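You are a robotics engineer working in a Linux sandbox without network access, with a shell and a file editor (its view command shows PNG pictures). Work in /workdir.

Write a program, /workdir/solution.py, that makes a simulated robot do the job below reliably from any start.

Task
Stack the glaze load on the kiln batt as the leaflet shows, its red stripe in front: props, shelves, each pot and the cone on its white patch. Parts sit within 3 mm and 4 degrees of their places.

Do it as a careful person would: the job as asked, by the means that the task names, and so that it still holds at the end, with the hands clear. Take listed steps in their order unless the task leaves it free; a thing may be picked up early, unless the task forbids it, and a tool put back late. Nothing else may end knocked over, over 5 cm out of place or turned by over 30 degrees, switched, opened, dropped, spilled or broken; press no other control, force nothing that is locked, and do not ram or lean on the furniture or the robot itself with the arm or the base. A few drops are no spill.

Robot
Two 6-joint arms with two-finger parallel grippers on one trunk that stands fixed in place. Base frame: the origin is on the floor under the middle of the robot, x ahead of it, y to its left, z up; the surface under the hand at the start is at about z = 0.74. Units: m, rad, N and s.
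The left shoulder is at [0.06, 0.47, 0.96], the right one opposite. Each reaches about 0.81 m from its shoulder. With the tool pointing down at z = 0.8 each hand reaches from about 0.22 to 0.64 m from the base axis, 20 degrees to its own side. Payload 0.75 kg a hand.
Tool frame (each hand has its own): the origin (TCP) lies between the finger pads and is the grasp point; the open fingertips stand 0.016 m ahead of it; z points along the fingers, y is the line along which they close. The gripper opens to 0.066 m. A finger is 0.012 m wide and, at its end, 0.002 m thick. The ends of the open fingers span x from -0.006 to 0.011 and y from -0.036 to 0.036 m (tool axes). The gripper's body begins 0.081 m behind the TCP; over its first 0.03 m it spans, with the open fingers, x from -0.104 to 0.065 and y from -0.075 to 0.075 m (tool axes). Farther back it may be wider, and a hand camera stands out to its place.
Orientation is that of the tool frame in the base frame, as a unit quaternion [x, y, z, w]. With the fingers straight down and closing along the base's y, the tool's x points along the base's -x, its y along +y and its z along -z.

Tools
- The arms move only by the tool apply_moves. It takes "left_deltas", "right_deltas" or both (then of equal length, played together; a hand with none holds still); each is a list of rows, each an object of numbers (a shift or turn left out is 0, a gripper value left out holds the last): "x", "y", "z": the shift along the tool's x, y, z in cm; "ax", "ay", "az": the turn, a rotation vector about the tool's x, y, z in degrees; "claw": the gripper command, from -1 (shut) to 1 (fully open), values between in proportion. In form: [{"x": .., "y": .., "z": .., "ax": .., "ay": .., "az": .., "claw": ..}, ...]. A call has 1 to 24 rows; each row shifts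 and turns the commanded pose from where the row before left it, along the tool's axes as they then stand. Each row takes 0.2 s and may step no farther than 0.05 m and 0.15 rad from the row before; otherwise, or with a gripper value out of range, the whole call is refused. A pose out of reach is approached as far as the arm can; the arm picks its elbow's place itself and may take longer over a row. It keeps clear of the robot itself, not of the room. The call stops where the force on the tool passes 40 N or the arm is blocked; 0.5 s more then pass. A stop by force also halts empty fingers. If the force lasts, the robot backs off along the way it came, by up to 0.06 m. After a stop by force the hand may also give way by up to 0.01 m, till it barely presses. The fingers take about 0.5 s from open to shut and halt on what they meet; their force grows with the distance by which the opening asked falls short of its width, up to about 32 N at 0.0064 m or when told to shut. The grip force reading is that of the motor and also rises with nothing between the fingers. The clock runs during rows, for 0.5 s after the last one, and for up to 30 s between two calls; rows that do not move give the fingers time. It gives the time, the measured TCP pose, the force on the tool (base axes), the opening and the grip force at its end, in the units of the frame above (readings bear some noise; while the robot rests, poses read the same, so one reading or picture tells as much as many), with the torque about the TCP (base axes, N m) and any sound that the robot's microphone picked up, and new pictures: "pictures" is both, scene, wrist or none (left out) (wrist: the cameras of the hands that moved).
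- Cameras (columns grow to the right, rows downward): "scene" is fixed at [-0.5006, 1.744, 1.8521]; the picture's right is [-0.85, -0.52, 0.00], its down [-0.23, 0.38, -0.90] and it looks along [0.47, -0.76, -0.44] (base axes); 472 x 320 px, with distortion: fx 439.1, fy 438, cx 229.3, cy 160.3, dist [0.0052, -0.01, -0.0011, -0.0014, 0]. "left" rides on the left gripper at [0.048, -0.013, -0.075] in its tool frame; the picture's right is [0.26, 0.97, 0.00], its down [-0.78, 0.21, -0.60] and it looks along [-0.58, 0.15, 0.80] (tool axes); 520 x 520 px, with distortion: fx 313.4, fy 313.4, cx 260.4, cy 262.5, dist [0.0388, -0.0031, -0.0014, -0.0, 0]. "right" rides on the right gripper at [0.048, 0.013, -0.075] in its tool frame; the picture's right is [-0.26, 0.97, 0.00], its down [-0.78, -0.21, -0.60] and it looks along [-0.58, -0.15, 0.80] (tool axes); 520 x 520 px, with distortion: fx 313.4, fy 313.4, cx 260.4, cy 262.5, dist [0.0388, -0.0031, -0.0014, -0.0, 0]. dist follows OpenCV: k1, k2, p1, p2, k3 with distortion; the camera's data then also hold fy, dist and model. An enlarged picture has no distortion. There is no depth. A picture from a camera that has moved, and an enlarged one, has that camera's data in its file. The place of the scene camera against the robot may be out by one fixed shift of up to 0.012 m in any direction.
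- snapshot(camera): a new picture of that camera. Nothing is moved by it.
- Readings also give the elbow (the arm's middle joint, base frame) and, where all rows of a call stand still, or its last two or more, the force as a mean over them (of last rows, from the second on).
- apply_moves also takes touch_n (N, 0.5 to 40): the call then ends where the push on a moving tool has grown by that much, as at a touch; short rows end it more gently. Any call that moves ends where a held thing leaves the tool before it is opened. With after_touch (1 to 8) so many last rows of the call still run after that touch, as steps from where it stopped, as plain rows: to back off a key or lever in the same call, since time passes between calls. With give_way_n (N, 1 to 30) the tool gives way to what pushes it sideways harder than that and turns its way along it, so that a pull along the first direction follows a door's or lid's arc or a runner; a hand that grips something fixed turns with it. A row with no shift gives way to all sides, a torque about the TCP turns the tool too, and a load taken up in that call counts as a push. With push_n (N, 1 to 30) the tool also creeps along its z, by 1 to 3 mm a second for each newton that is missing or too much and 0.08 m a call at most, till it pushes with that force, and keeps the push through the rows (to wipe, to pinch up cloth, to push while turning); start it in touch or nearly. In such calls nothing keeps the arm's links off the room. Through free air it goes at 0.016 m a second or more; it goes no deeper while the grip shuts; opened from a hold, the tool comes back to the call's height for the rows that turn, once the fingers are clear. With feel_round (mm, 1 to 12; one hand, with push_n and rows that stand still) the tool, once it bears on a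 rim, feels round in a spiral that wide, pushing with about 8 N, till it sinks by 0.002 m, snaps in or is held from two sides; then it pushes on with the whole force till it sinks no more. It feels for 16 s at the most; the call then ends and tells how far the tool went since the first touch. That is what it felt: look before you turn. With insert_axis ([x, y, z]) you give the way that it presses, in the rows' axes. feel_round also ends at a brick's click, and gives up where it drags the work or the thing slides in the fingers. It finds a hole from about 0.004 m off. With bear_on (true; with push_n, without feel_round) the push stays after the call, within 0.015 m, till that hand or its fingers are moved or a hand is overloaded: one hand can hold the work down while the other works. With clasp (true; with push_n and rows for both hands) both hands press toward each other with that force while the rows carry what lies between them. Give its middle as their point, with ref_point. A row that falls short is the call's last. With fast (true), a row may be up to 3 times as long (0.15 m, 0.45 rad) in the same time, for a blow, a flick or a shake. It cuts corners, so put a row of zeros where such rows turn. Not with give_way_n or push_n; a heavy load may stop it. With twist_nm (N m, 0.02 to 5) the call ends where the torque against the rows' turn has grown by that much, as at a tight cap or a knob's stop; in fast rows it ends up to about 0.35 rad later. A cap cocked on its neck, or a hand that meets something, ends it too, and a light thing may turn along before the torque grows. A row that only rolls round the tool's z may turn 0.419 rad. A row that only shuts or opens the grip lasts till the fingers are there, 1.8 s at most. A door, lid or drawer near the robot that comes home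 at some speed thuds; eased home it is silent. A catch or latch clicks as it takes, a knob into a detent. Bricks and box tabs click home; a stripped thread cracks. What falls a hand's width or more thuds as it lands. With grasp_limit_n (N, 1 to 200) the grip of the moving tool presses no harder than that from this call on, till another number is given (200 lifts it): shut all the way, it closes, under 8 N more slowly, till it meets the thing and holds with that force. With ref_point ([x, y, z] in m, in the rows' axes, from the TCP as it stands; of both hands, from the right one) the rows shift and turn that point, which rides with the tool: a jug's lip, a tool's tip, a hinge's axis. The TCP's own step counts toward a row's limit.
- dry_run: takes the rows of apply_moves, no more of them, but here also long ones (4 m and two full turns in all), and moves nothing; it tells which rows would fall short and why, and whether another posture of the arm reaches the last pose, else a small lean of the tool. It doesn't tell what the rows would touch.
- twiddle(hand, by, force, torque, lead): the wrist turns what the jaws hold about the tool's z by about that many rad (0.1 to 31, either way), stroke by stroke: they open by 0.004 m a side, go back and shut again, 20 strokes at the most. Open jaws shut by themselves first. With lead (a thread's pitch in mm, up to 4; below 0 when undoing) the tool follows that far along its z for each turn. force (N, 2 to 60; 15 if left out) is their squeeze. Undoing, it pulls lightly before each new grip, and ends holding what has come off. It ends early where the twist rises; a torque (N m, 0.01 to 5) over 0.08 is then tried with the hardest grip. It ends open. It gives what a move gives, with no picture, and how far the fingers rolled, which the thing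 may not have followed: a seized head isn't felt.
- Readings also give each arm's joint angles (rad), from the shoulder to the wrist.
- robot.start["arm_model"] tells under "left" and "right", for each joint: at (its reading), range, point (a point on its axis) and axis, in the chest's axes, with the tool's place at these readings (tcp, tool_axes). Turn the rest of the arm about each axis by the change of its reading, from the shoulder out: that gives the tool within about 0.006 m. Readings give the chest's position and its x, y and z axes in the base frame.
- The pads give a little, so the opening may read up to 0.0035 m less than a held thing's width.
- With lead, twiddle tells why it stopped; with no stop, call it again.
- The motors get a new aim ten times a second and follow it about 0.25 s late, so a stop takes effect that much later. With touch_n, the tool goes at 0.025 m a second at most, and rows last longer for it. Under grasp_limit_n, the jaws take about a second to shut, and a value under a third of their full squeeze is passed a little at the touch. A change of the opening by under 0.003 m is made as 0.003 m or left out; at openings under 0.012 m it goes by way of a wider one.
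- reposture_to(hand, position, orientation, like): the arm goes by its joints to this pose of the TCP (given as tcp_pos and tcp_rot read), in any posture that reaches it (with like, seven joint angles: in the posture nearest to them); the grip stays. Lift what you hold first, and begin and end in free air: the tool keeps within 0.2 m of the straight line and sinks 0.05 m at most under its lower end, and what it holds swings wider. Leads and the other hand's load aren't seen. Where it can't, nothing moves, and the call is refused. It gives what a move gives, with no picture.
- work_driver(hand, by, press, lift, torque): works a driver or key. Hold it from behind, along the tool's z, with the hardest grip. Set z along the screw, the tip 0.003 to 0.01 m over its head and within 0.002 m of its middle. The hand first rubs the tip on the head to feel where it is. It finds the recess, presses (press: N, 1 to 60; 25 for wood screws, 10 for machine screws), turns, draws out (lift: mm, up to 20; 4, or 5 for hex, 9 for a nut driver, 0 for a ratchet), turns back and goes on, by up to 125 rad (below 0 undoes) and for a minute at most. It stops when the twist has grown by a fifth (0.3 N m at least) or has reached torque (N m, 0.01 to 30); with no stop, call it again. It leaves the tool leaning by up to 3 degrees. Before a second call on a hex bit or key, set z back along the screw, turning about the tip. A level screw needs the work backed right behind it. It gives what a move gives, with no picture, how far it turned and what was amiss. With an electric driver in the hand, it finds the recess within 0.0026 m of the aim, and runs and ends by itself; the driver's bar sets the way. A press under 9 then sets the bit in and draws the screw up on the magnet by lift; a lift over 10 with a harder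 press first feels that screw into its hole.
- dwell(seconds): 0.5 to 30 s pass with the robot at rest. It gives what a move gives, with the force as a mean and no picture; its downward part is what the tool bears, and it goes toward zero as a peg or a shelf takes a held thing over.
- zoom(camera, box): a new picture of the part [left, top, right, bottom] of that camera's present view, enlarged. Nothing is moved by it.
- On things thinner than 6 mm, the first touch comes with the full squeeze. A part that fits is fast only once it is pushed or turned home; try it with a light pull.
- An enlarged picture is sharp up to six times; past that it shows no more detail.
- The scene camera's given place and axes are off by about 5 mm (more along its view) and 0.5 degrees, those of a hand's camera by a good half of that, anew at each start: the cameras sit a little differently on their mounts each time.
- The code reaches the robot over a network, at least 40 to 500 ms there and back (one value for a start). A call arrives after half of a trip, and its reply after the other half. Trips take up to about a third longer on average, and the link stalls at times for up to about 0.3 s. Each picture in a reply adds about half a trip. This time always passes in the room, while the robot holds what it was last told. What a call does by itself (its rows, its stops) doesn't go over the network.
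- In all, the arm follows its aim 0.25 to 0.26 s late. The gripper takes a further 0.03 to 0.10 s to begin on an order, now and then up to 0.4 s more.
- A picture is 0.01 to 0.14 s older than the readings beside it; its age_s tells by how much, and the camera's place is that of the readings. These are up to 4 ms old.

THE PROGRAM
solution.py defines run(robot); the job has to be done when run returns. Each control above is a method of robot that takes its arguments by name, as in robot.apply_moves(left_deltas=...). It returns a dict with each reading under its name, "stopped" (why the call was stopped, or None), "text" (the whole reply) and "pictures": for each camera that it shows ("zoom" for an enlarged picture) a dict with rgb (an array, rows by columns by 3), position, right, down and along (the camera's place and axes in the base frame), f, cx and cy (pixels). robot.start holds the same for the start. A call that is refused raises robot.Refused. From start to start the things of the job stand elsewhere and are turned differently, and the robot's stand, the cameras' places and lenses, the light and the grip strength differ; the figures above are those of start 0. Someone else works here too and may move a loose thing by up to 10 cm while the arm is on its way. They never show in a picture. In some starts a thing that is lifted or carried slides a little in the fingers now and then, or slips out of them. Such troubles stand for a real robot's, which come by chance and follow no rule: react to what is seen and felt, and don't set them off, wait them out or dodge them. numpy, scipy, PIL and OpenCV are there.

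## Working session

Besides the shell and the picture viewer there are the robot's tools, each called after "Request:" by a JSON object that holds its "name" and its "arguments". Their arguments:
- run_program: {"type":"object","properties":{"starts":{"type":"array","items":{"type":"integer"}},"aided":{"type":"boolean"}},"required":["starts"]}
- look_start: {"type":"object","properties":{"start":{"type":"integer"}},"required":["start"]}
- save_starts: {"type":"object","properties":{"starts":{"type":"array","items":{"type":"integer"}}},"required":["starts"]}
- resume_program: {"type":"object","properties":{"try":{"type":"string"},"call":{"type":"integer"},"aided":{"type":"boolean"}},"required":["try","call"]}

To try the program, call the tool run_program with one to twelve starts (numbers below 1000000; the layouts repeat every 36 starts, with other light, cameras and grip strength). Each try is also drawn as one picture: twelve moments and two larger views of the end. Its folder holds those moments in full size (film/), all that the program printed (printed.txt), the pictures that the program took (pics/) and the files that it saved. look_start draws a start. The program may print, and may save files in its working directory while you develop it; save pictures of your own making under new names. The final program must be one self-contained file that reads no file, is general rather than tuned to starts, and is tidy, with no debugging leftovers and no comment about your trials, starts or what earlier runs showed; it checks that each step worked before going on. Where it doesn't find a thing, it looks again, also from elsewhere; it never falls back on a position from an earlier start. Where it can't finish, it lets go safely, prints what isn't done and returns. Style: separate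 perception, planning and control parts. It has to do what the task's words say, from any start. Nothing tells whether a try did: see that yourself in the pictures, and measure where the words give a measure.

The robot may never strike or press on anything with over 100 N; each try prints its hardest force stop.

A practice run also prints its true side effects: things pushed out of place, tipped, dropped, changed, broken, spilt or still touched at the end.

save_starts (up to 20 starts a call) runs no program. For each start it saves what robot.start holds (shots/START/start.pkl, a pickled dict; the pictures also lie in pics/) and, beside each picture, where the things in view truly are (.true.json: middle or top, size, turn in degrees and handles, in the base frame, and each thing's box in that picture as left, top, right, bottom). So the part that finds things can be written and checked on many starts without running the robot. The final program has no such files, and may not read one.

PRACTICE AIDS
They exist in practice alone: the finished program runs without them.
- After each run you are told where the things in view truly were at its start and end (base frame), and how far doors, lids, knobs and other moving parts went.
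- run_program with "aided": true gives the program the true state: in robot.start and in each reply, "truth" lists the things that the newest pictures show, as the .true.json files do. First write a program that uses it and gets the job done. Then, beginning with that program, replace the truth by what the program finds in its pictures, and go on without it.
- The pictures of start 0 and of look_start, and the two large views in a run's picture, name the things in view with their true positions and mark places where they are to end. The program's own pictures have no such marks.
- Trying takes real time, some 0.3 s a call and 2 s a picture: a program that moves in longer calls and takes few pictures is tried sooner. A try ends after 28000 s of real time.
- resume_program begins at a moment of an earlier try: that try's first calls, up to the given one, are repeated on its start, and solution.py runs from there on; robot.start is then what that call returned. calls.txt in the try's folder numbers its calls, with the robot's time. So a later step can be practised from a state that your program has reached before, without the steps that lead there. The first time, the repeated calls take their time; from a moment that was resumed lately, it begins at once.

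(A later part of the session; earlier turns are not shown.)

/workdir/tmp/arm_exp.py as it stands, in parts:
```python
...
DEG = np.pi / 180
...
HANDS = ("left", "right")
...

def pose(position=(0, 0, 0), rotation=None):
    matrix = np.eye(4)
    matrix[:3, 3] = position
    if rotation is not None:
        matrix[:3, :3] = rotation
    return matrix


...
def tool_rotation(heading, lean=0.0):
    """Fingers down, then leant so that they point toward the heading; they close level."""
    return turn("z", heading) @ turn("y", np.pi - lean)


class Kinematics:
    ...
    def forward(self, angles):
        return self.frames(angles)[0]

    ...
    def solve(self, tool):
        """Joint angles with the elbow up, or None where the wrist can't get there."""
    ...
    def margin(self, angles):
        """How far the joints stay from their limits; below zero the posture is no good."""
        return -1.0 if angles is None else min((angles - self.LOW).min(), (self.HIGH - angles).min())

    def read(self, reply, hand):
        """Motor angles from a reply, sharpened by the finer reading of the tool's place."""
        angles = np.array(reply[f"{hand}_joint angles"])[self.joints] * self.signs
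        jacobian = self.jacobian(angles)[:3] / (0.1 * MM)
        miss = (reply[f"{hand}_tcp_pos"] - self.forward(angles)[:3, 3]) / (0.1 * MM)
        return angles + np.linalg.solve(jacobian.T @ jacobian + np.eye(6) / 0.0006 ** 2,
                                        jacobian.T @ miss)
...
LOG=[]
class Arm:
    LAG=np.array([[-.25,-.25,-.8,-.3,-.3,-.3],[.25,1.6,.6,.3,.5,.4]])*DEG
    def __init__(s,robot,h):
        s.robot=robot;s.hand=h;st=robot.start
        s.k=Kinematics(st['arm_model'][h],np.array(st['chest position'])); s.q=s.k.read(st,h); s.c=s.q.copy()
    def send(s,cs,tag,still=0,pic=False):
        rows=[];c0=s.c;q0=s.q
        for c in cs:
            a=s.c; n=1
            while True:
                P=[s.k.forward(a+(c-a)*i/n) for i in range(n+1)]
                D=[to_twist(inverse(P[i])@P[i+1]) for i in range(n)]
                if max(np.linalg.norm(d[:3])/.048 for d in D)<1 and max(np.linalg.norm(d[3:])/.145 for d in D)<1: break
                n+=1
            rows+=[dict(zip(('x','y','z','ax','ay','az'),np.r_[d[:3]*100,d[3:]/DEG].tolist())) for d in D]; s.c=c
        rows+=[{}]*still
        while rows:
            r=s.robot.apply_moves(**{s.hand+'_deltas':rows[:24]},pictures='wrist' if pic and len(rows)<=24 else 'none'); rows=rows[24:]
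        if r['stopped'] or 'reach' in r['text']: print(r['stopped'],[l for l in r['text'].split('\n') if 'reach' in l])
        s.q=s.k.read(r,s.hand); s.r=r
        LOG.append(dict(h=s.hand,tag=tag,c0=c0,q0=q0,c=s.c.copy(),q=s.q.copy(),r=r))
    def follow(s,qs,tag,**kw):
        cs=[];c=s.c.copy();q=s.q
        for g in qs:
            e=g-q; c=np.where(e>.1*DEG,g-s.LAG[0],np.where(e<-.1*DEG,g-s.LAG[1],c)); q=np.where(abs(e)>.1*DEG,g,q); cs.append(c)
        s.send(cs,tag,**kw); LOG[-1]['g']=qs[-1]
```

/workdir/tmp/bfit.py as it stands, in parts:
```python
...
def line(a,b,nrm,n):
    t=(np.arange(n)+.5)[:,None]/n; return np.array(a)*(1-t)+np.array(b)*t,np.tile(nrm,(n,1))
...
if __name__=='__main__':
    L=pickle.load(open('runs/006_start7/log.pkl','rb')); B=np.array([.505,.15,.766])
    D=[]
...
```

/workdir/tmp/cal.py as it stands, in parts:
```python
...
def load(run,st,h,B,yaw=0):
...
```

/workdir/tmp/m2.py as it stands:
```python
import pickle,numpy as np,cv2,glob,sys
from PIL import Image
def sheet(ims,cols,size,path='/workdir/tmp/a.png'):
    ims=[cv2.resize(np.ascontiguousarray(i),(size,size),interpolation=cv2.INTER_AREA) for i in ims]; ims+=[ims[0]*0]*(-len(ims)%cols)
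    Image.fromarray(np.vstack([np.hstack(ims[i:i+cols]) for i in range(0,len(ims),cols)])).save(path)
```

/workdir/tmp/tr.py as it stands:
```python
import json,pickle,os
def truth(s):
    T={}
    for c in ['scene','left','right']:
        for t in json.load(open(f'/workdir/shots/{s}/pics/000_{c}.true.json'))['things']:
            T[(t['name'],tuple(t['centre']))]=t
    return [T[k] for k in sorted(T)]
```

View /workdir/tmp/a.png

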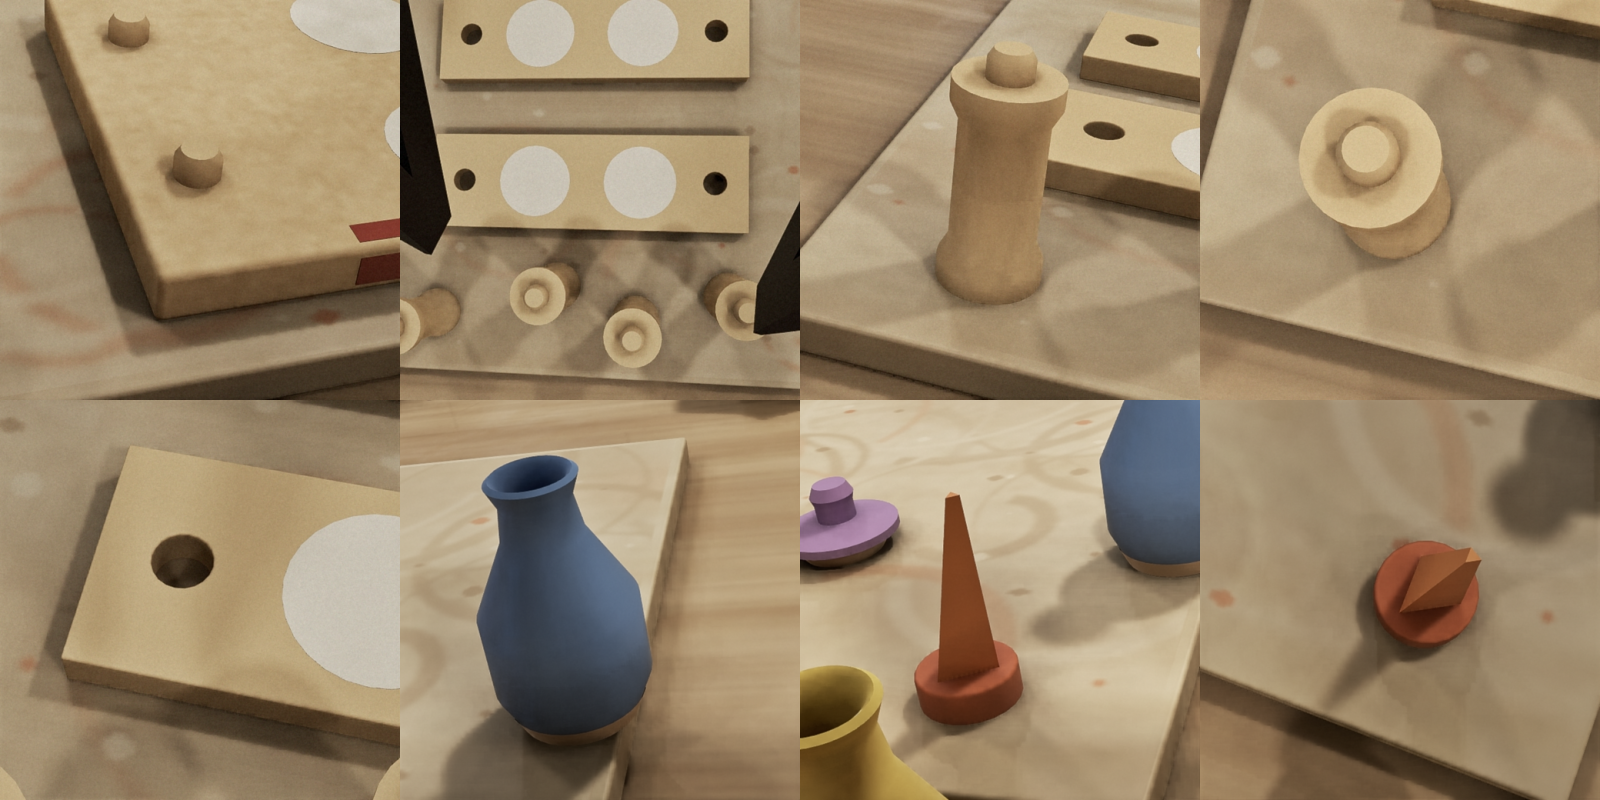

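View /workdir/tmp/b.png

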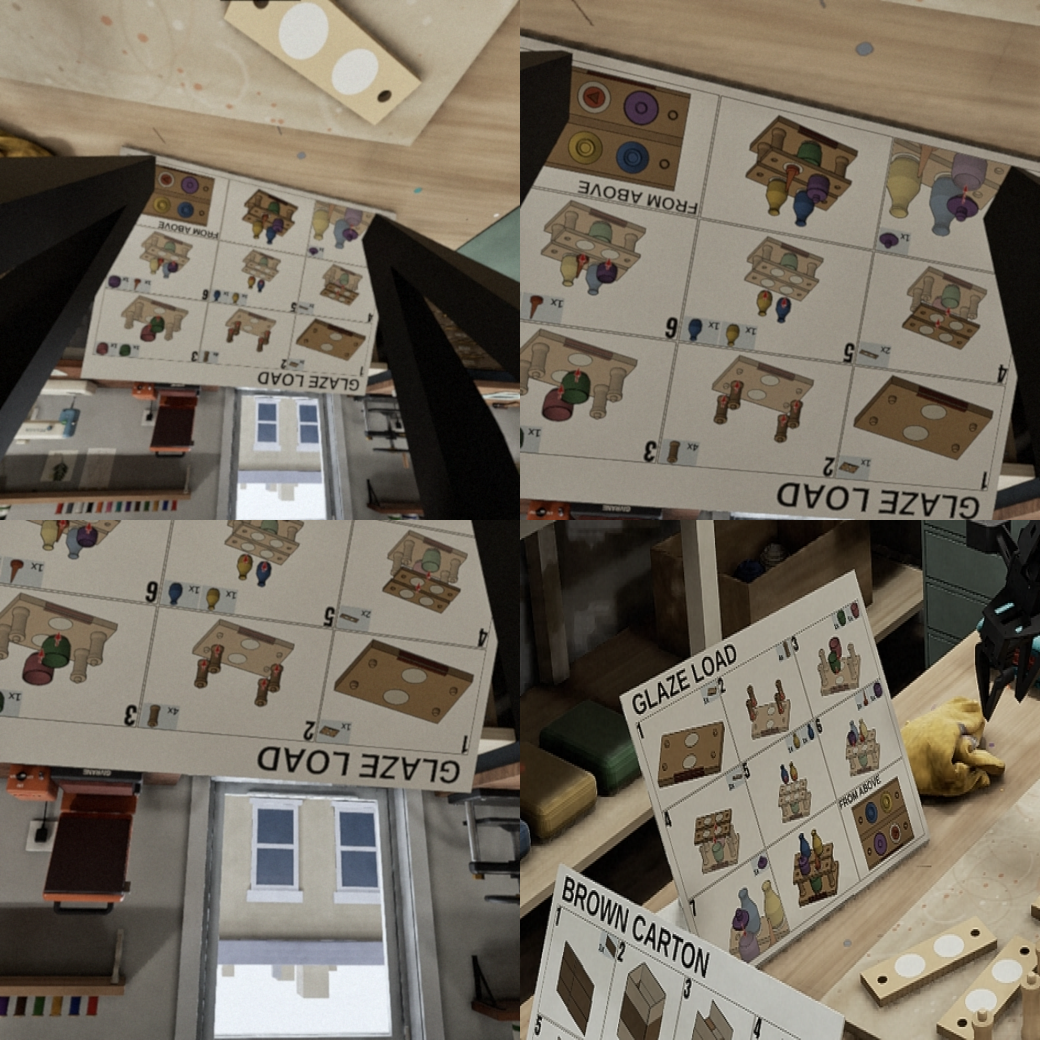

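```bash
cd /workdir
python3 - <<'E'
import sys; sys.path.insert(0,'tmp')
from tr import truth
import numpy as np
for s in range(36):
    T=truth(s); o=[]
    for t in T:
        c=t['centre']; n=t['name']
        if 'leaf' in n or 'board' in n: continue
        d=min(np.hypot(c[0]-.06,c[1]-y) for y in(.47,-.47))
        if t['tilt']>5 or (d>.64 and 'batt' not in n): o.append(f"{n.split()[0][:4]}{n.split()[-1][:4]}({c[0]:.2f},{c[1]:.2f},r{d:.2f}"+(f",y{t['yaw']:.0f}" if 'shelf' in n or t['tilt']>5 else '')+(f",T{t['tilt']}" if t['tilt']>5 else '')+")")
    print(s,' '.join(o))
E
```

```text
0 inklid(0.69,-0.18,r0.70)
1 inklid(0.59,-0.10,r0.65) purppot(0.59,-0.03,r0.69)
2 halfshel(0.71,0.19,r0.71,y-111)
3 halfshel(0.68,0.29,r0.64,y-90)
4 witncone(0.47,-0.45,r0.41,y48,T33) yellvase(0.70,-0.38,r0.64)
5 halfshel(0.69,0.29,r0.65,y-91) purppot(0.60,-0.11,r0.65) yellvase(0.74,-0.21,r0.73)
6 kilnprop(0.41,0.43,r0.36,y-3,T89) pinkcup(0.35,-0.23,r0.37,y58,T20) yellvase(0.52,-0.46,r0.46,y-6,T90)
7 purppot(0.53,-0.01,r0.66)
8 greecup(0.37,-0.08,r0.50,y77,T87) inklid(0.70,-0.20,r0.70) yellvase(0.55,-0.41,r0.49,y151,T90)
9 kilnprop(0.45,0.57,r0.40,y-175,T89) purppot(0.55,-0.01,r0.68)
10 
11 bluevase(0.62,-0.31,r0.58,y-1,T90) purppot(0.51,-0.01,r0.64) yellvase(0.67,-0.14,r0.70)
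12 
13 halfshel(0.69,0.34,r0.64,y-99) purppot(0.60,-0.06,r0.68)
14 yellvase(0.50,-0.41,r0.44,y-179,T90)
15 halfshel(0.69,0.25,r0.66,y-91) inklid(0.67,-0.23,r0.65) purppot(0.62,-0.15,r0.64)
16 greecup(0.32,-0.10,r0.45,y-83,T87)
17 
18 bluevase(0.35,-0.37,r0.30,y126,T90) yellvase(0.71,-0.24,r0.69)
19 
20 yellvase(0.43,-0.35,r0.39,y4,T90)
21 
22 witncone(0.45,-0.48,r0.39,y9,T99)
23 
24 pinkcup(0.34,-0.23,r0.37,y-3,T20)
25 
26 bluevase(0.52,-0.45,r0.46,y2,T90) yellvase(0.69,-0.29,r0.66)
27 halfshel(0.68,0.29,r0.64,y-90) purppot(0.60,-0.11,r0.65)
28 inklid(0.62,-0.13,r0.65) kilnprop(0.45,0.51,r0.39,y175,T89) yellvase(0.69,-0.21,r0.68)
29 
30 greecup(0.32,-0.21,r0.36,y-95,T87) witncone(0.40,-0.45,r0.34,y-163,T30)
31 inklid(0.59,-0.10,r0.65) purppot(0.60,-0.01,r0.71)
32 bluevase(0.49,-0.45,r0.43,y177,T90)
33 kilnprop(0.40,0.42,r0.34,y174,T89)
34 
35 
```

```bash
cd /workdir; python3 - <<'E'
import sys; sys.path.insert(0,'tmp')
from m2 import *
L=pickle.load(open('runs/007_start7/log.pkl','rb'))
ims=[l[-1]['pictures']['right']['rgb'][::-1,::-1] for l in L if l[1]=='viewg']
S=pickle.load(open('shots/3/start.pkl','rb'))
ims.append(S['pictures']['left']['rgb'][::-1,::-1])
ims=[(255*(i/255.)**.6).astype('uint8') for i in ims]
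sheet(ims,3,520)
E
```

```text
(no output)
```

View /workdir/tmp/a.png

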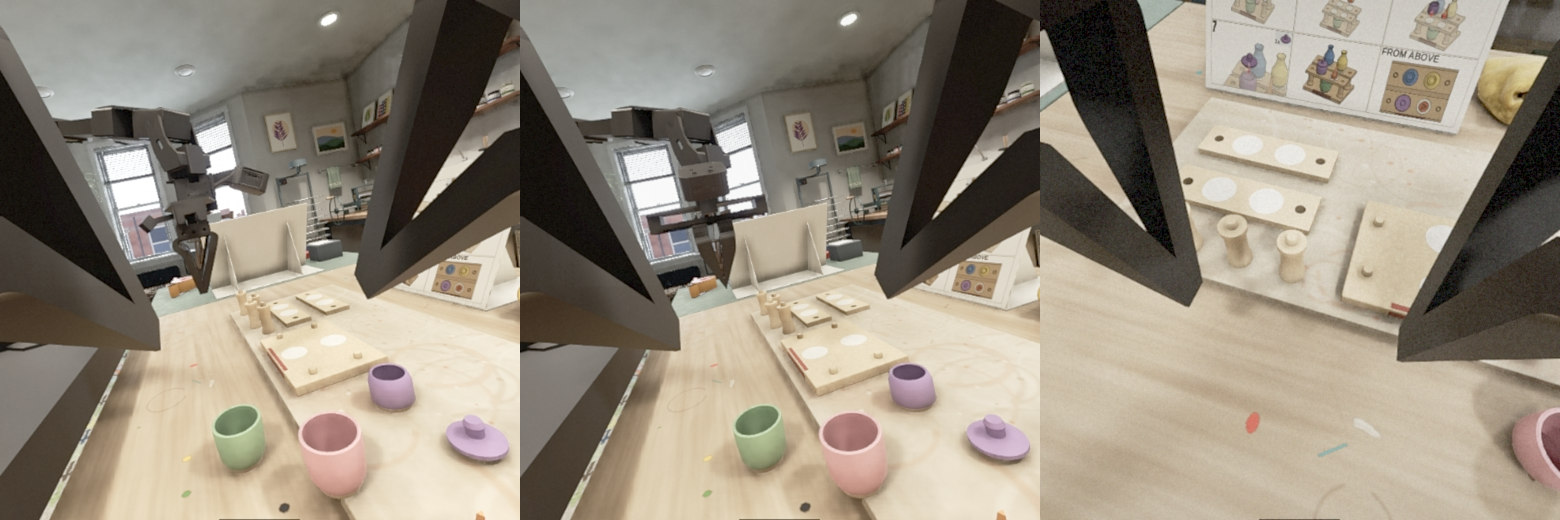

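```bash
cd /workdir; cp tmp/arm_exp.py solution.py; python3 - <<'E'
s=open('/workdir/solution.py').read()
print(s[s.index('class Arm')-200:s.index('class Arm')])
E
cat >> solution.py <<'E'
def run(robot):
    A={h:Arm(robot,h) for h in HANDS}; PICS=[]; TR={}
    def note(r):
        for t in r.get('truth',[]): TR[t['name']+(str(t['centre']) if 'prop' in t['name'] or 'shelf' in t['name'] else '')]=t
    note(robot.start)
    def go(h,T,tag,pic=True):
        a=A[h]; q=a.k.solve(T)
        if a.k.margin(q)<0: print('cannot',tag); return False
        a.follow([q],tag,pic=pic,still=1)
        if pic: PICS.append((h,tag,a.r)); note(a.r)
        return True
    def zoom(h,tgt,size,tag):
        pc=A[h].r['pictures'][h]; v=tgt-pc['position']; z=v@pc['along']; u=np.array([v@pc['right'],v@pc['down']])/z*313.4+260
        hw=max(44,size/2/z*313+22)
        r=robot.zoom(camera=h,box=[int(max(0,u[0]-hw)),int(max(0,u[1]-hw)),int(min(520,u[0]+hw)),int(min(520,u[1]+hw))]); PICS.append((h,'z'+tag,dict(A[h].r,pictures=r['pictures'])))
    def aim(h,tgt,head,lean,dist):
        R=tool_rotation(head,lean); return pose(np.array(tgt)-R@(np.array([-.58,.15 if h=='left' else -.15,.8])*dist+[.048,-.013 if h=='left' else .013,-.075]),R)
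    def park(h): sg=1 if h=='left' else -1; go(h,pose([.30,.55*sg,1.02],tool_rotation(.3*sg)),'park',False)
    def up(h): a=A[h]; a.follow([a.q+[0,-.25,0,0,0,0]],'up')
    park('left'); h='right'
    for t in list(TR.values()):
        c=np.array(t['centre'])
        if not any(k in t['name'] for k in('cup','pot','cone','blue')): continue
        d=c-A[h].k.shoulder; hd=np.arctan2(d[1],d[0])
        for ln,dist,dh in((-20,.21,0),(25,.22,.5),(25,.22,-.5)):
            T=aim(h,c,hd+dh,ln*DEG,dist); T[2,3]=max(T[2,3],.86)
            if go(h,T,t['name']): zoom(h,c,max(t['size'])*1.1,t['name'])
    up(h); park(h); h='left'
    lf=[t for t in TR.values() if 'leaf' in t['name']]; print(lf)
    go(h,pose([.62,.27,.93],tool_rotation(-.2,35*DEG)),'leaf'); go(h,pose([.68,.2,.88],tool_rotation(-.1,40*DEG)),'leaf')
    go(h,pose([.45,.3,1.0],tool_rotation(-.3,0)),'x',False)
    B=np.array([t['centre'] for t in TR.values() if 'batt' in t['name']][0])
    a=A[h]; robot.apply_moves(left_deltas=[{'claw':-1},{},{}])
    P=B+[.09,.04,0]; R=tool_rotation(-.5,20*DEG)
    go(h,pose([P[0],P[1],.85],R),'x',False)
    def rep(tag): 
        T=a.k.forward(a.q); C=a.k.forward(a.c); print(tag,T[:3,3].round(4),((T-C)[:3,3]*1e3).round(1),a.r['left_wrist_force'],a.r['stopped'])
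    P=B+[.10,.05,0]
    for z in np.arange(.80,.735,-.008):
        a.follow([a.k.solve(pose([P[0],P[1],z],R))],'d',still=1); rep('down')
        if a.k.forward(a.q)[2,3]>z+.004: break
    z=a.k.forward(a.q)[2,3]+.003
    for dx in np.arange(0,.26,.02):
        a.follow([a.k.solve(pose([P[0]-dx,P[1]-dx*.1,z-(.006 if dx>.17 else 0)],R))],'d',still=1,pic=True); rep('pull'); PICS.append((h,'pull',a.r))
    up(h); park(h)
    pickle.dump((robot.start,PICS,list(TR.values())),open('log.pkl','wb'))
E
cp solution.py tmp/exp11.py
```

```text
d(angles)[:3, 3]) / (0.1 * MM)
        return angles + np.linalg.solve(jacobian.T @ jacobian + np.eye(6) / 0.0006 ** 2,
                                        jacobian.T @ miss)
import pickle
LOG=[]
```

Request:
{"name": "run_program", "arguments": {"starts": [7], "aided": true}}

```text
start 7: the program ran to its end; ended at 84 s after 61 calls; force stops 0; side effects: none; picture: runs/011_start7/film.png
truly, at the start (base frame, m): kiln batt with a red stripe middle [0.505, 0.15, 0.763], turned -90.0 degrees; kiln prop middle [0.455, 0.48, 0.784], turned -90.0 degrees; kiln prop middle [0.473, 0.407, 0.784], turned -133.0 degrees; kiln prop middle [0.455, 0.36, 0.784], turned -90.0 degrees; kiln prop middle [0.47, 0.307, 0.784], turned 134.0 degrees; half shelf middle [0.625, 0.39, 0.757], turned -90.0 degrees; half shelf middle [0.535, 0.39, 0.757], turned -90.0 degrees; pink tea cup middle [0.426, -0.072, 0.774], turned 0.0 degrees; green tea cup middle [0.356, 0.007, 0.762], turned -107.0 degrees; blue bud vase middle [0.541, -0.217, 0.787], turned 99.0 degrees; yellow bud vase middle [0.375, -0.188, 0.775], turned 132.0 degrees; purple ink pot middle [0.528, -0.009, 0.769], turned -116.0 degrees; ink pot lid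 middle [0.545, -0.095, 0.765], turned -90.0 degrees; witness cone middle [0.46, -0.175, 0.781], turned -90.0 degrees; ware board middle [0.575, 0.15, 0.746], turned -90.0 degrees
truly, at the end (base frame, m): kiln batt with a red stripe middle [0.389, 0.094, 0.76], turned -30.0 degrees; kiln prop middle [0.455, 0.48, 0.784], turned -90.0 degrees; kiln prop middle [0.473, 0.407, 0.784], turned -133.0 degrees; kiln prop middle [0.455, 0.36, 0.784], turned -90.0 degrees; kiln prop middle [0.47, 0.307, 0.784], turned 134.0 degrees; half shelf middle [0.625, 0.39, 0.757], turned -90.0 degrees; half shelf middle [0.535, 0.39, 0.757], turned -90.0 degrees; pink tea cup middle [0.426, -0.072, 0.774], turned 0.0 degrees; green tea cup middle [0.356, 0.006, 0.762], turned -107.0 degrees; blue bud vase middle [0.541, -0.217, 0.787], turned 99.0 degrees; yellow bud vase middle [0.375, -0.188, 0.775], turned 132.0 degrees; purple ink pot middle [0.528, -0.009, 0.769], turned -115.0 degrees; ink pot lid middle [0.545, -0.095, 0.765], turned -90.0 degrees; witness cone middle [0.46, -0.175, 0.781], turned -90.0 degrees
cannot purple ink pot
cannot ink pot lid
[]
down [0.6054 0.2004 0.7998] [ 2.6 -2.8  6.6] [0.1, -0.3, 1.8] None
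down [0.6047 0.2006 0.7914] [ 2.  -2.7  6.1] [0.7, -0.5, 1.6] None
down [0.604  0.2012 0.7819] [ 1.4 -2.3  4.6] [-0.5, 0.8, 1.3] None
down [0.6044 0.1999 0.7745] [ 1.8 -3.6  5.2] [1.5, -0.8, 1.6] None
down [0.6051 0.1999 0.7712] [ 2.1 -4.8  9.9] [-4.7, 1.8, 8.6] None
down [0.6077 0.1985 0.771 ] [ 5.6 -5.1 18. ] [-5.3, 3.2, 14.6] None
pull [0.6016 0.2021 0.7712] [ -4.5  -1.1 -14.8] [8.8, -3.8, -3.0] None
pull [0.5832 0.196  0.7739] [ -2.7   0.5 -12.6] [7.2, -3.9, -2.4] None
pull [0.5692 0.1998 0.7782] [ 3.5  6.3 -8. ] [8.3, -3.1, -2.0] None
pull [0.5506 0.1982 0.7795] [ 5.2  6.6 -6.4] [8.3, -2.1, -1.9] None
pull [0.5303 0.1951 0.7806] [ 5.   5.5 -5. ] [5.8, -2.5, -1.4] None
pull [0.5105 0.1916 0.7805] [ 5.4  4.  -4.7] [7.2, -1.9, 0.3] None
pull [0.4894 0.1892 0.781 ] [ 4.5  3.5 -3.9] [6.9, -2.8, -1.1] None
pull [0.4716 0.1892 0.7814] [ 6.8  5.4 -3.2] [6.8, -1.8, -1.1] None
pull [0.4524 0.1876 0.7818] [ 7.7  5.8 -2.5] [5.3, -0.2, 0.5] None
pull [0.4397 0.1862 0.7819] [15.1  6.5  4. ] [6.1, -1.7, 3.4] None
pull [0.4167 0.1824 0.7811] [12.3  4.6  3.5] [5.4, -1.1, 3.9] None
pull [0.3944 0.1809 0.779 ] [10.2  5.1  1.6] [4.0, -1.0, 1.8] None
pull [0.3764 0.1818 0.7732] [15.5  4.5  6.7] [5.4, -0.1, 6.2] None
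```

```bash
cd /workdir
python3 - <<'E'
import sys; sys.path.insert(0,'tmp')
from m2 import *
L=pickle.load(open('runs/011_start7/log.pkl','rb'))[1]
ims=[l[-1]['pictures']['zoom']['rgb'][::-1,::-1] for l in L if 'zoom' in l[-1]['pictures']]
print([l[1] for l in L if 'zoom' in l[-1]['pictures']])
ims+=[l[-1]['pictures']['left']['rgb'][::-1,::-1] for l in L if l[1]=='leaf']
sheet(ims,6,300)
E
```

```text
['zpink tea cup', 'zpink tea cup', 'zpink tea cup', 'zgreen tea cup', 'zgreen tea cup', 'zgreen tea cup', 'zblue bud vase', 'zblue bud vase', 'zblue bud vase', 'zpurple ink pot', 'zpurple ink pot', 'zink pot lid', 'zink pot lid', 'zwitness cone', 'zwitness cone', 'zwitness cone']
```

View /workdir/tmp/a.png

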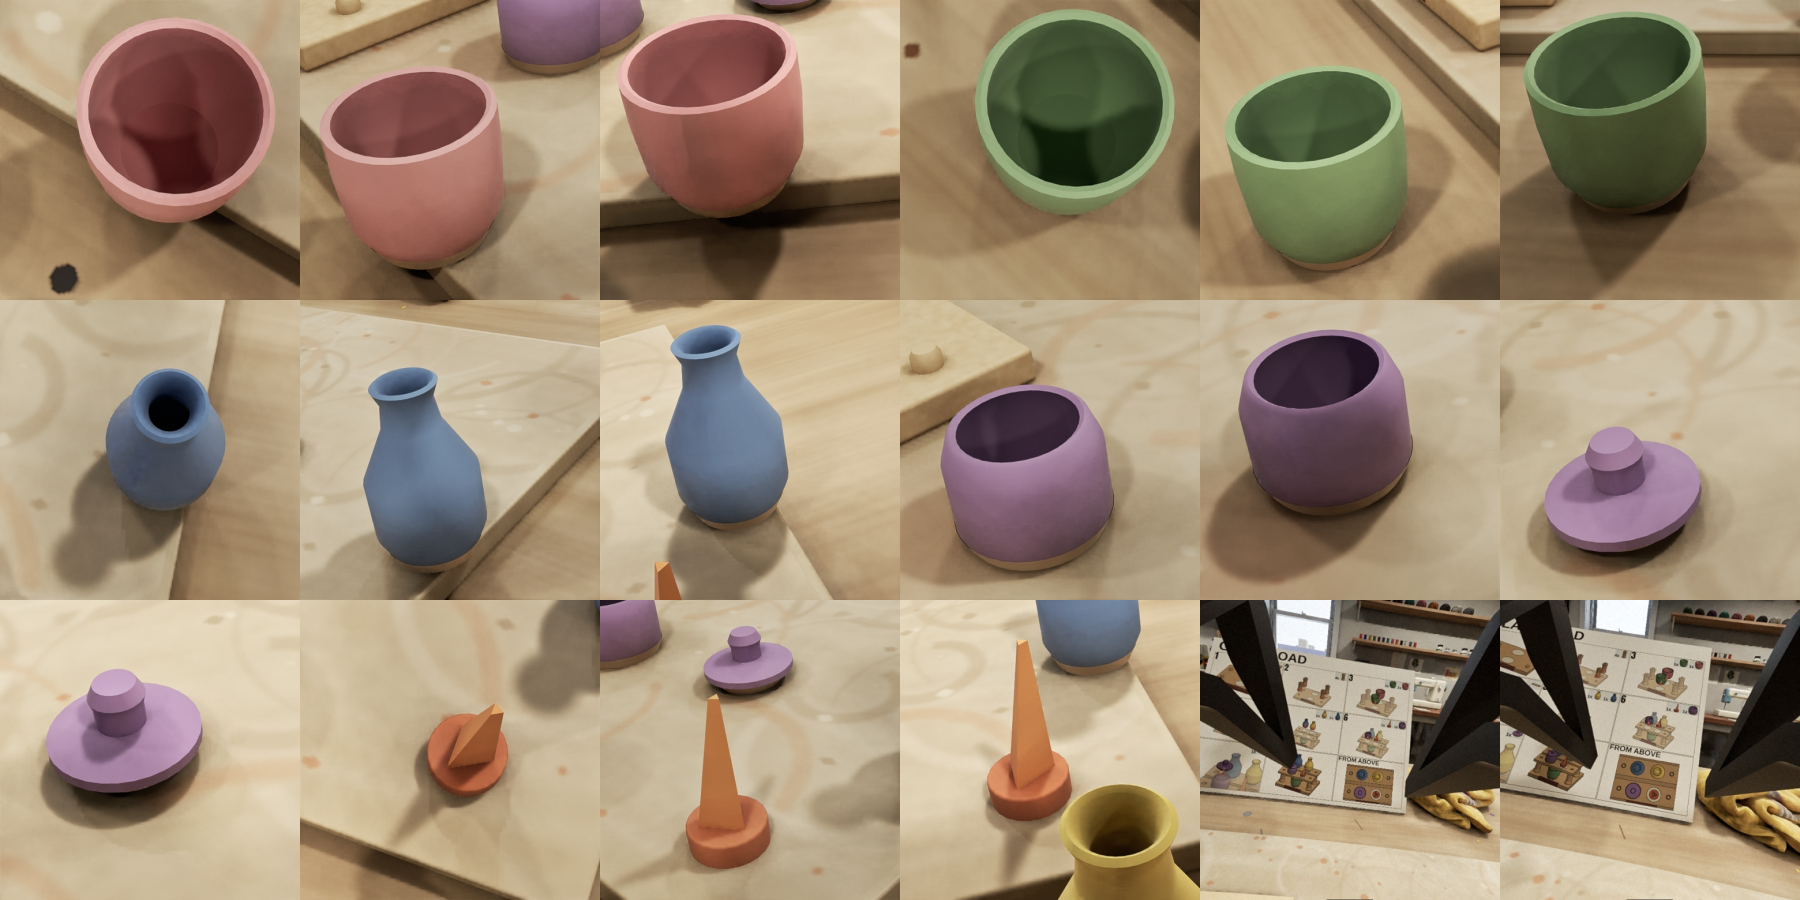

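```bash
cd /workdir; python3 - <<'E'
import sys; sys.path.insert(0,'tmp')
from m2 import *
L=pickle.load(open('runs/011_start7/log.pkl','rb'))[1]
im=[l[-1]['pictures']['left']['rgb'][::-1,::-1] for l in L if l[1]=='leaf'][1]
a=cv2.resize(np.ascontiguousarray(im[240:380,190:340]),None,fx=4,fy=4,interpolation=cv2.INTER_CUBIC)
ims=[a]
for s,k in((22,'cone'),(6,'prop'),(6,'yellow'),(8,'green'),(30,'cone')):
    P=pickle.load(open(f'runs/010_start{s}/log.pkl','rb'))[1]
    for h,t,r in P:
        if t.startswith('near') and k in t: im=r['pictures'][h]['rgb'][::-1,::-1][150:400,135:385]; x=im
        else: continue
        if k!='prop': break
    ims.append(x)
sheet(ims,3,400)
E
```

```text
(no output)
```

View /workdir/tmp/a.png

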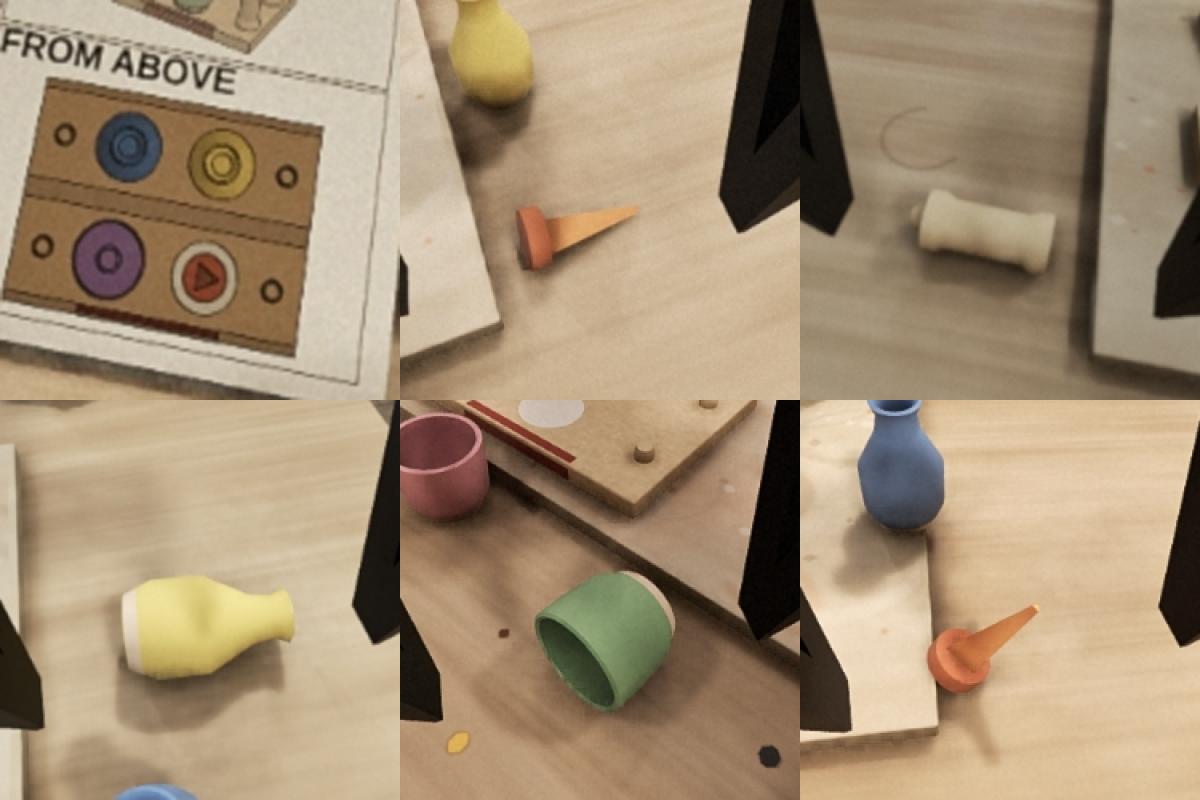

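```bash
cd /workdir; python3 - <<'E'
import sys; sys.path.insert(0,'tmp')
from m2 import *
L=pickle.load(open('runs/011_start7/log.pkl','rb'))[1]
o=[l[-1] for l in L if l[1]=='pull'][-3]; print(o['left_gripper_width'])
ims=[o['pictures']['left']['rgb']]
L2=pickle.load(open('runs/006_start7/log.pkl','rb'))
ims.append(np.max([l[-1]['pictures']['left']['rgb'] for l in L2 if l[0]=='left' and 'left' in l[-1].get('pictures',{})],0))
out=[]
for i in ims:
    i=np.ascontiguousarray((255*(i/255.)**.55).astype('uint8')); i=cv2.resize(i,None,fx=1.5,fy=1.5)
    for k in range(0,520,50):
        cv2.line(i,(int(k*1.5),0),(int(k*1.5),779),(0,160,255),1); cv2.line(i,(0,int(k*1.5)),(779,int(k*1.5)),(0,160,255),1)
        cv2.putText(i,str(k),(int(k*1.5)+2,12),0,.4,(255,0,0)); cv2.putText(i,str(k),(0,int(k*1.5)+12),0,.4,(255,0,0))
    out.append(i)
sheet(out,2,780)
E
```

```text
0.0
```

View /workdir/tmp/a.png

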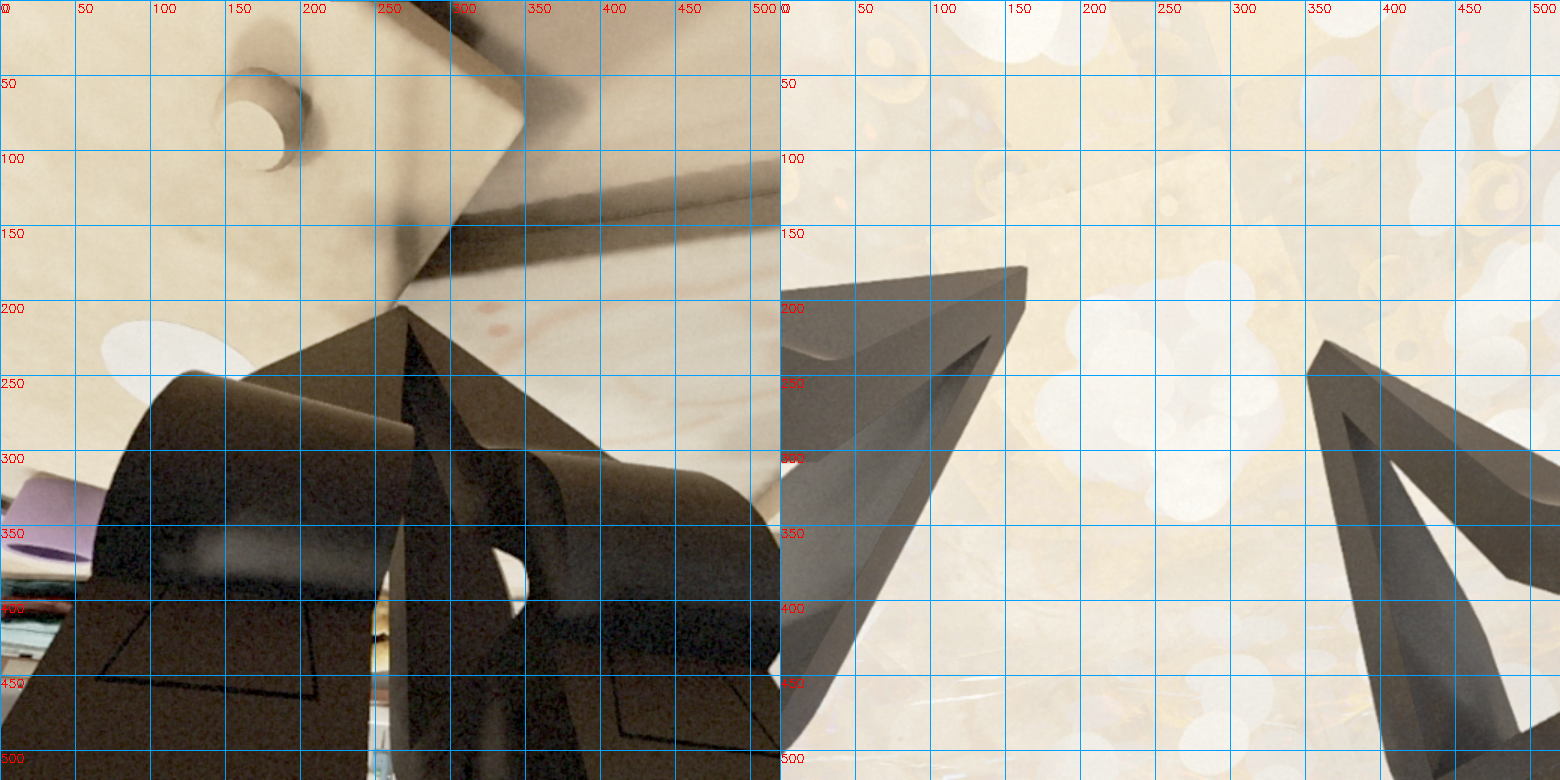

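```bash
cd /workdir; cat > tmp/fing.py <<'E'
import sys; sys.path.insert(0,'tmp')
from m2 import *
from scipy.spatial.transform import Rotation as Rot
import glob
# nominal mounts from all starts
for h in('left','right'):
    M=[]
    for f in glob.glob('shots/*/start.pkl'):
        S=pickle.load(open(f,'rb')); p=S['pictures'][h]; R=Rot.from_quat(S[h+'_tcp_rot']).as_matrix()
        M.append(np.r_[R.T@(np.array(p['position'])-S[h+'_tcp_pos'])*1e3,R.T@p['right'],R.T@p['along'],p['f'],p['cx'],p['cy'],S[h+'_gripper_width']*1e3,S['chest position'],p['rgb'].shape[:2]])
    M=np.array(M); np.set_printoptions(suppress=True,linewidth=200); print(h,M.mean(0).round(4)); print(M.std(0).round(4))
L=pickle.load(open('runs/011_start7/log.pkl','rb'))[1]
o=[l[-1] for l in L if l[1]=='pull'][-3]; p=o['pictures']['left']; R=Rot.from_quat(o['left_tcp_rot']).as_matrix(); c=R.T@(np.array(p['position'])-o['left_tcp_pos'])*1e3
def ray(u,v):
    x=cv2.undistortPoints(np.array([[[u,v]]],float),np.array([[p['f'],0,p['cx']],[0,p['fy'],p['cy']],[0,0,1]]),np.array(p['dist']))[0,0]
    return R.T@(np.array(p['along'])+x[0]*np.array(p['right'])+x[1]*np.array(p['down']))
def ony(u,v,y): r=ray(u,v); return (c+r*(y-c[1])/r[1]).round(1)
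print('inner -y',[ony(*q,-33) for q in((164,178),(163,205),(100,328),(20,478),(80,252),(0,310))])
print('inner +y',[ony(*q,33) for q in((363,227),(351,250),(378,385),(405,515),(440,290),(495,332))])
def tri(a,b,dy):
    r1,r2=ray(*a),ray(*b); A=np.c_[r1,-r2]; t=np.linalg.lstsq(A,np.array([0,dy,0.]),rcond=None)[0]; return (c+r2*t[1]).round(1)
def plane(a,b,dy): n=np.cross(ray(*a),ray(*b)); n/=np.linalg.norm(n); return n,n@(c-[0,dy,0])
for nm,(p1,p2) in dict(minus=(plane((163,177),(0,193),-33),plane((264,203),(160,252),0)),plus=(plane((364,227),(520,312),33),plane((270,204),(410,304),0))).items():
    print(nm,[np.linalg.solve(np.array([p1[0],p2[0],[0,0,1]]),[p1[1],p2[1],z]).round(1) for z in(16,0,-20,-40,-60)])
print('hump',ony(275,287,0),ony(262,400,0),ony(320,298,0),ony(246,515,0))
E
python3 tmp/fing.py
```

```text
left [ 48.0085 -12.7838 -75.1813   0.2563   0.9666  -0.0002  -0.5768   0.1531   0.8024 313.4    260.4    262.5     65.985   -0.       0.       0.96   520.     520.    ]
[0.63   0.6836 0.2995 0.001  0.0003 0.001  0.0009 0.0012 0.0007 0.     0.     0.     0.0691 0.0001 0.0001 0.0001 0.     0.    ]
right [ 48.1634  12.8221 -74.065   -0.2564   0.9666   0.0004  -0.5767  -0.1533   0.8025 313.4    260.4    262.5     65.985   -0.       0.       0.96   520.     520.    ]
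[0.2044 0.1632 0.2026 0.0012 0.0003 0.0012 0.0009 0.0013 0.0006 0.     0.     0.     0.0691 0.0001 0.0001 0.0001 0.     0.    ]
inner -y [array([ -1.2, -33. ,  30. ]), array([-12.8, -33. ,  32. ]), array([-15.8, -33. , -25.6]), array([-16.8, -33. , -55. ]), array([ 10.6, -33. , -31.4]), array([ 15.6, -33. , -49.7])]
inner +y [array([ 7.3, 33. , 11.4]), array([-1.7, 33. , 11.2]), array([-10.8,  33. , -32.6]), array([-15.6,  33. , -55.6]), array([ 17.,  33., -29.]), array([ 20.6,  33. , -42.5])]
minus [array([ 4.9,  0.7, 16. ]), array([ 8.5, -5.8,  0. ]), array([ 13. , -13.8, -20. ]), array([ 17.5, -21.9, -40. ]), array([ 22.1, -30. , -60. ])]
plus [array([ 4.7,  4.5, 16. ]), array([ 8.2, 11.4,  0. ]), array([ 12.5,  20.1, -20. ]), array([ 16.9,  28.7, -40. ]), array([ 21.2,  37.3, -60. ])]
hump [ 14.6   0.  -35.1] [  5.8   0.  -50.4] [ 28.4   0.  -52. ] [ -2.6   0.  -61.5]
```

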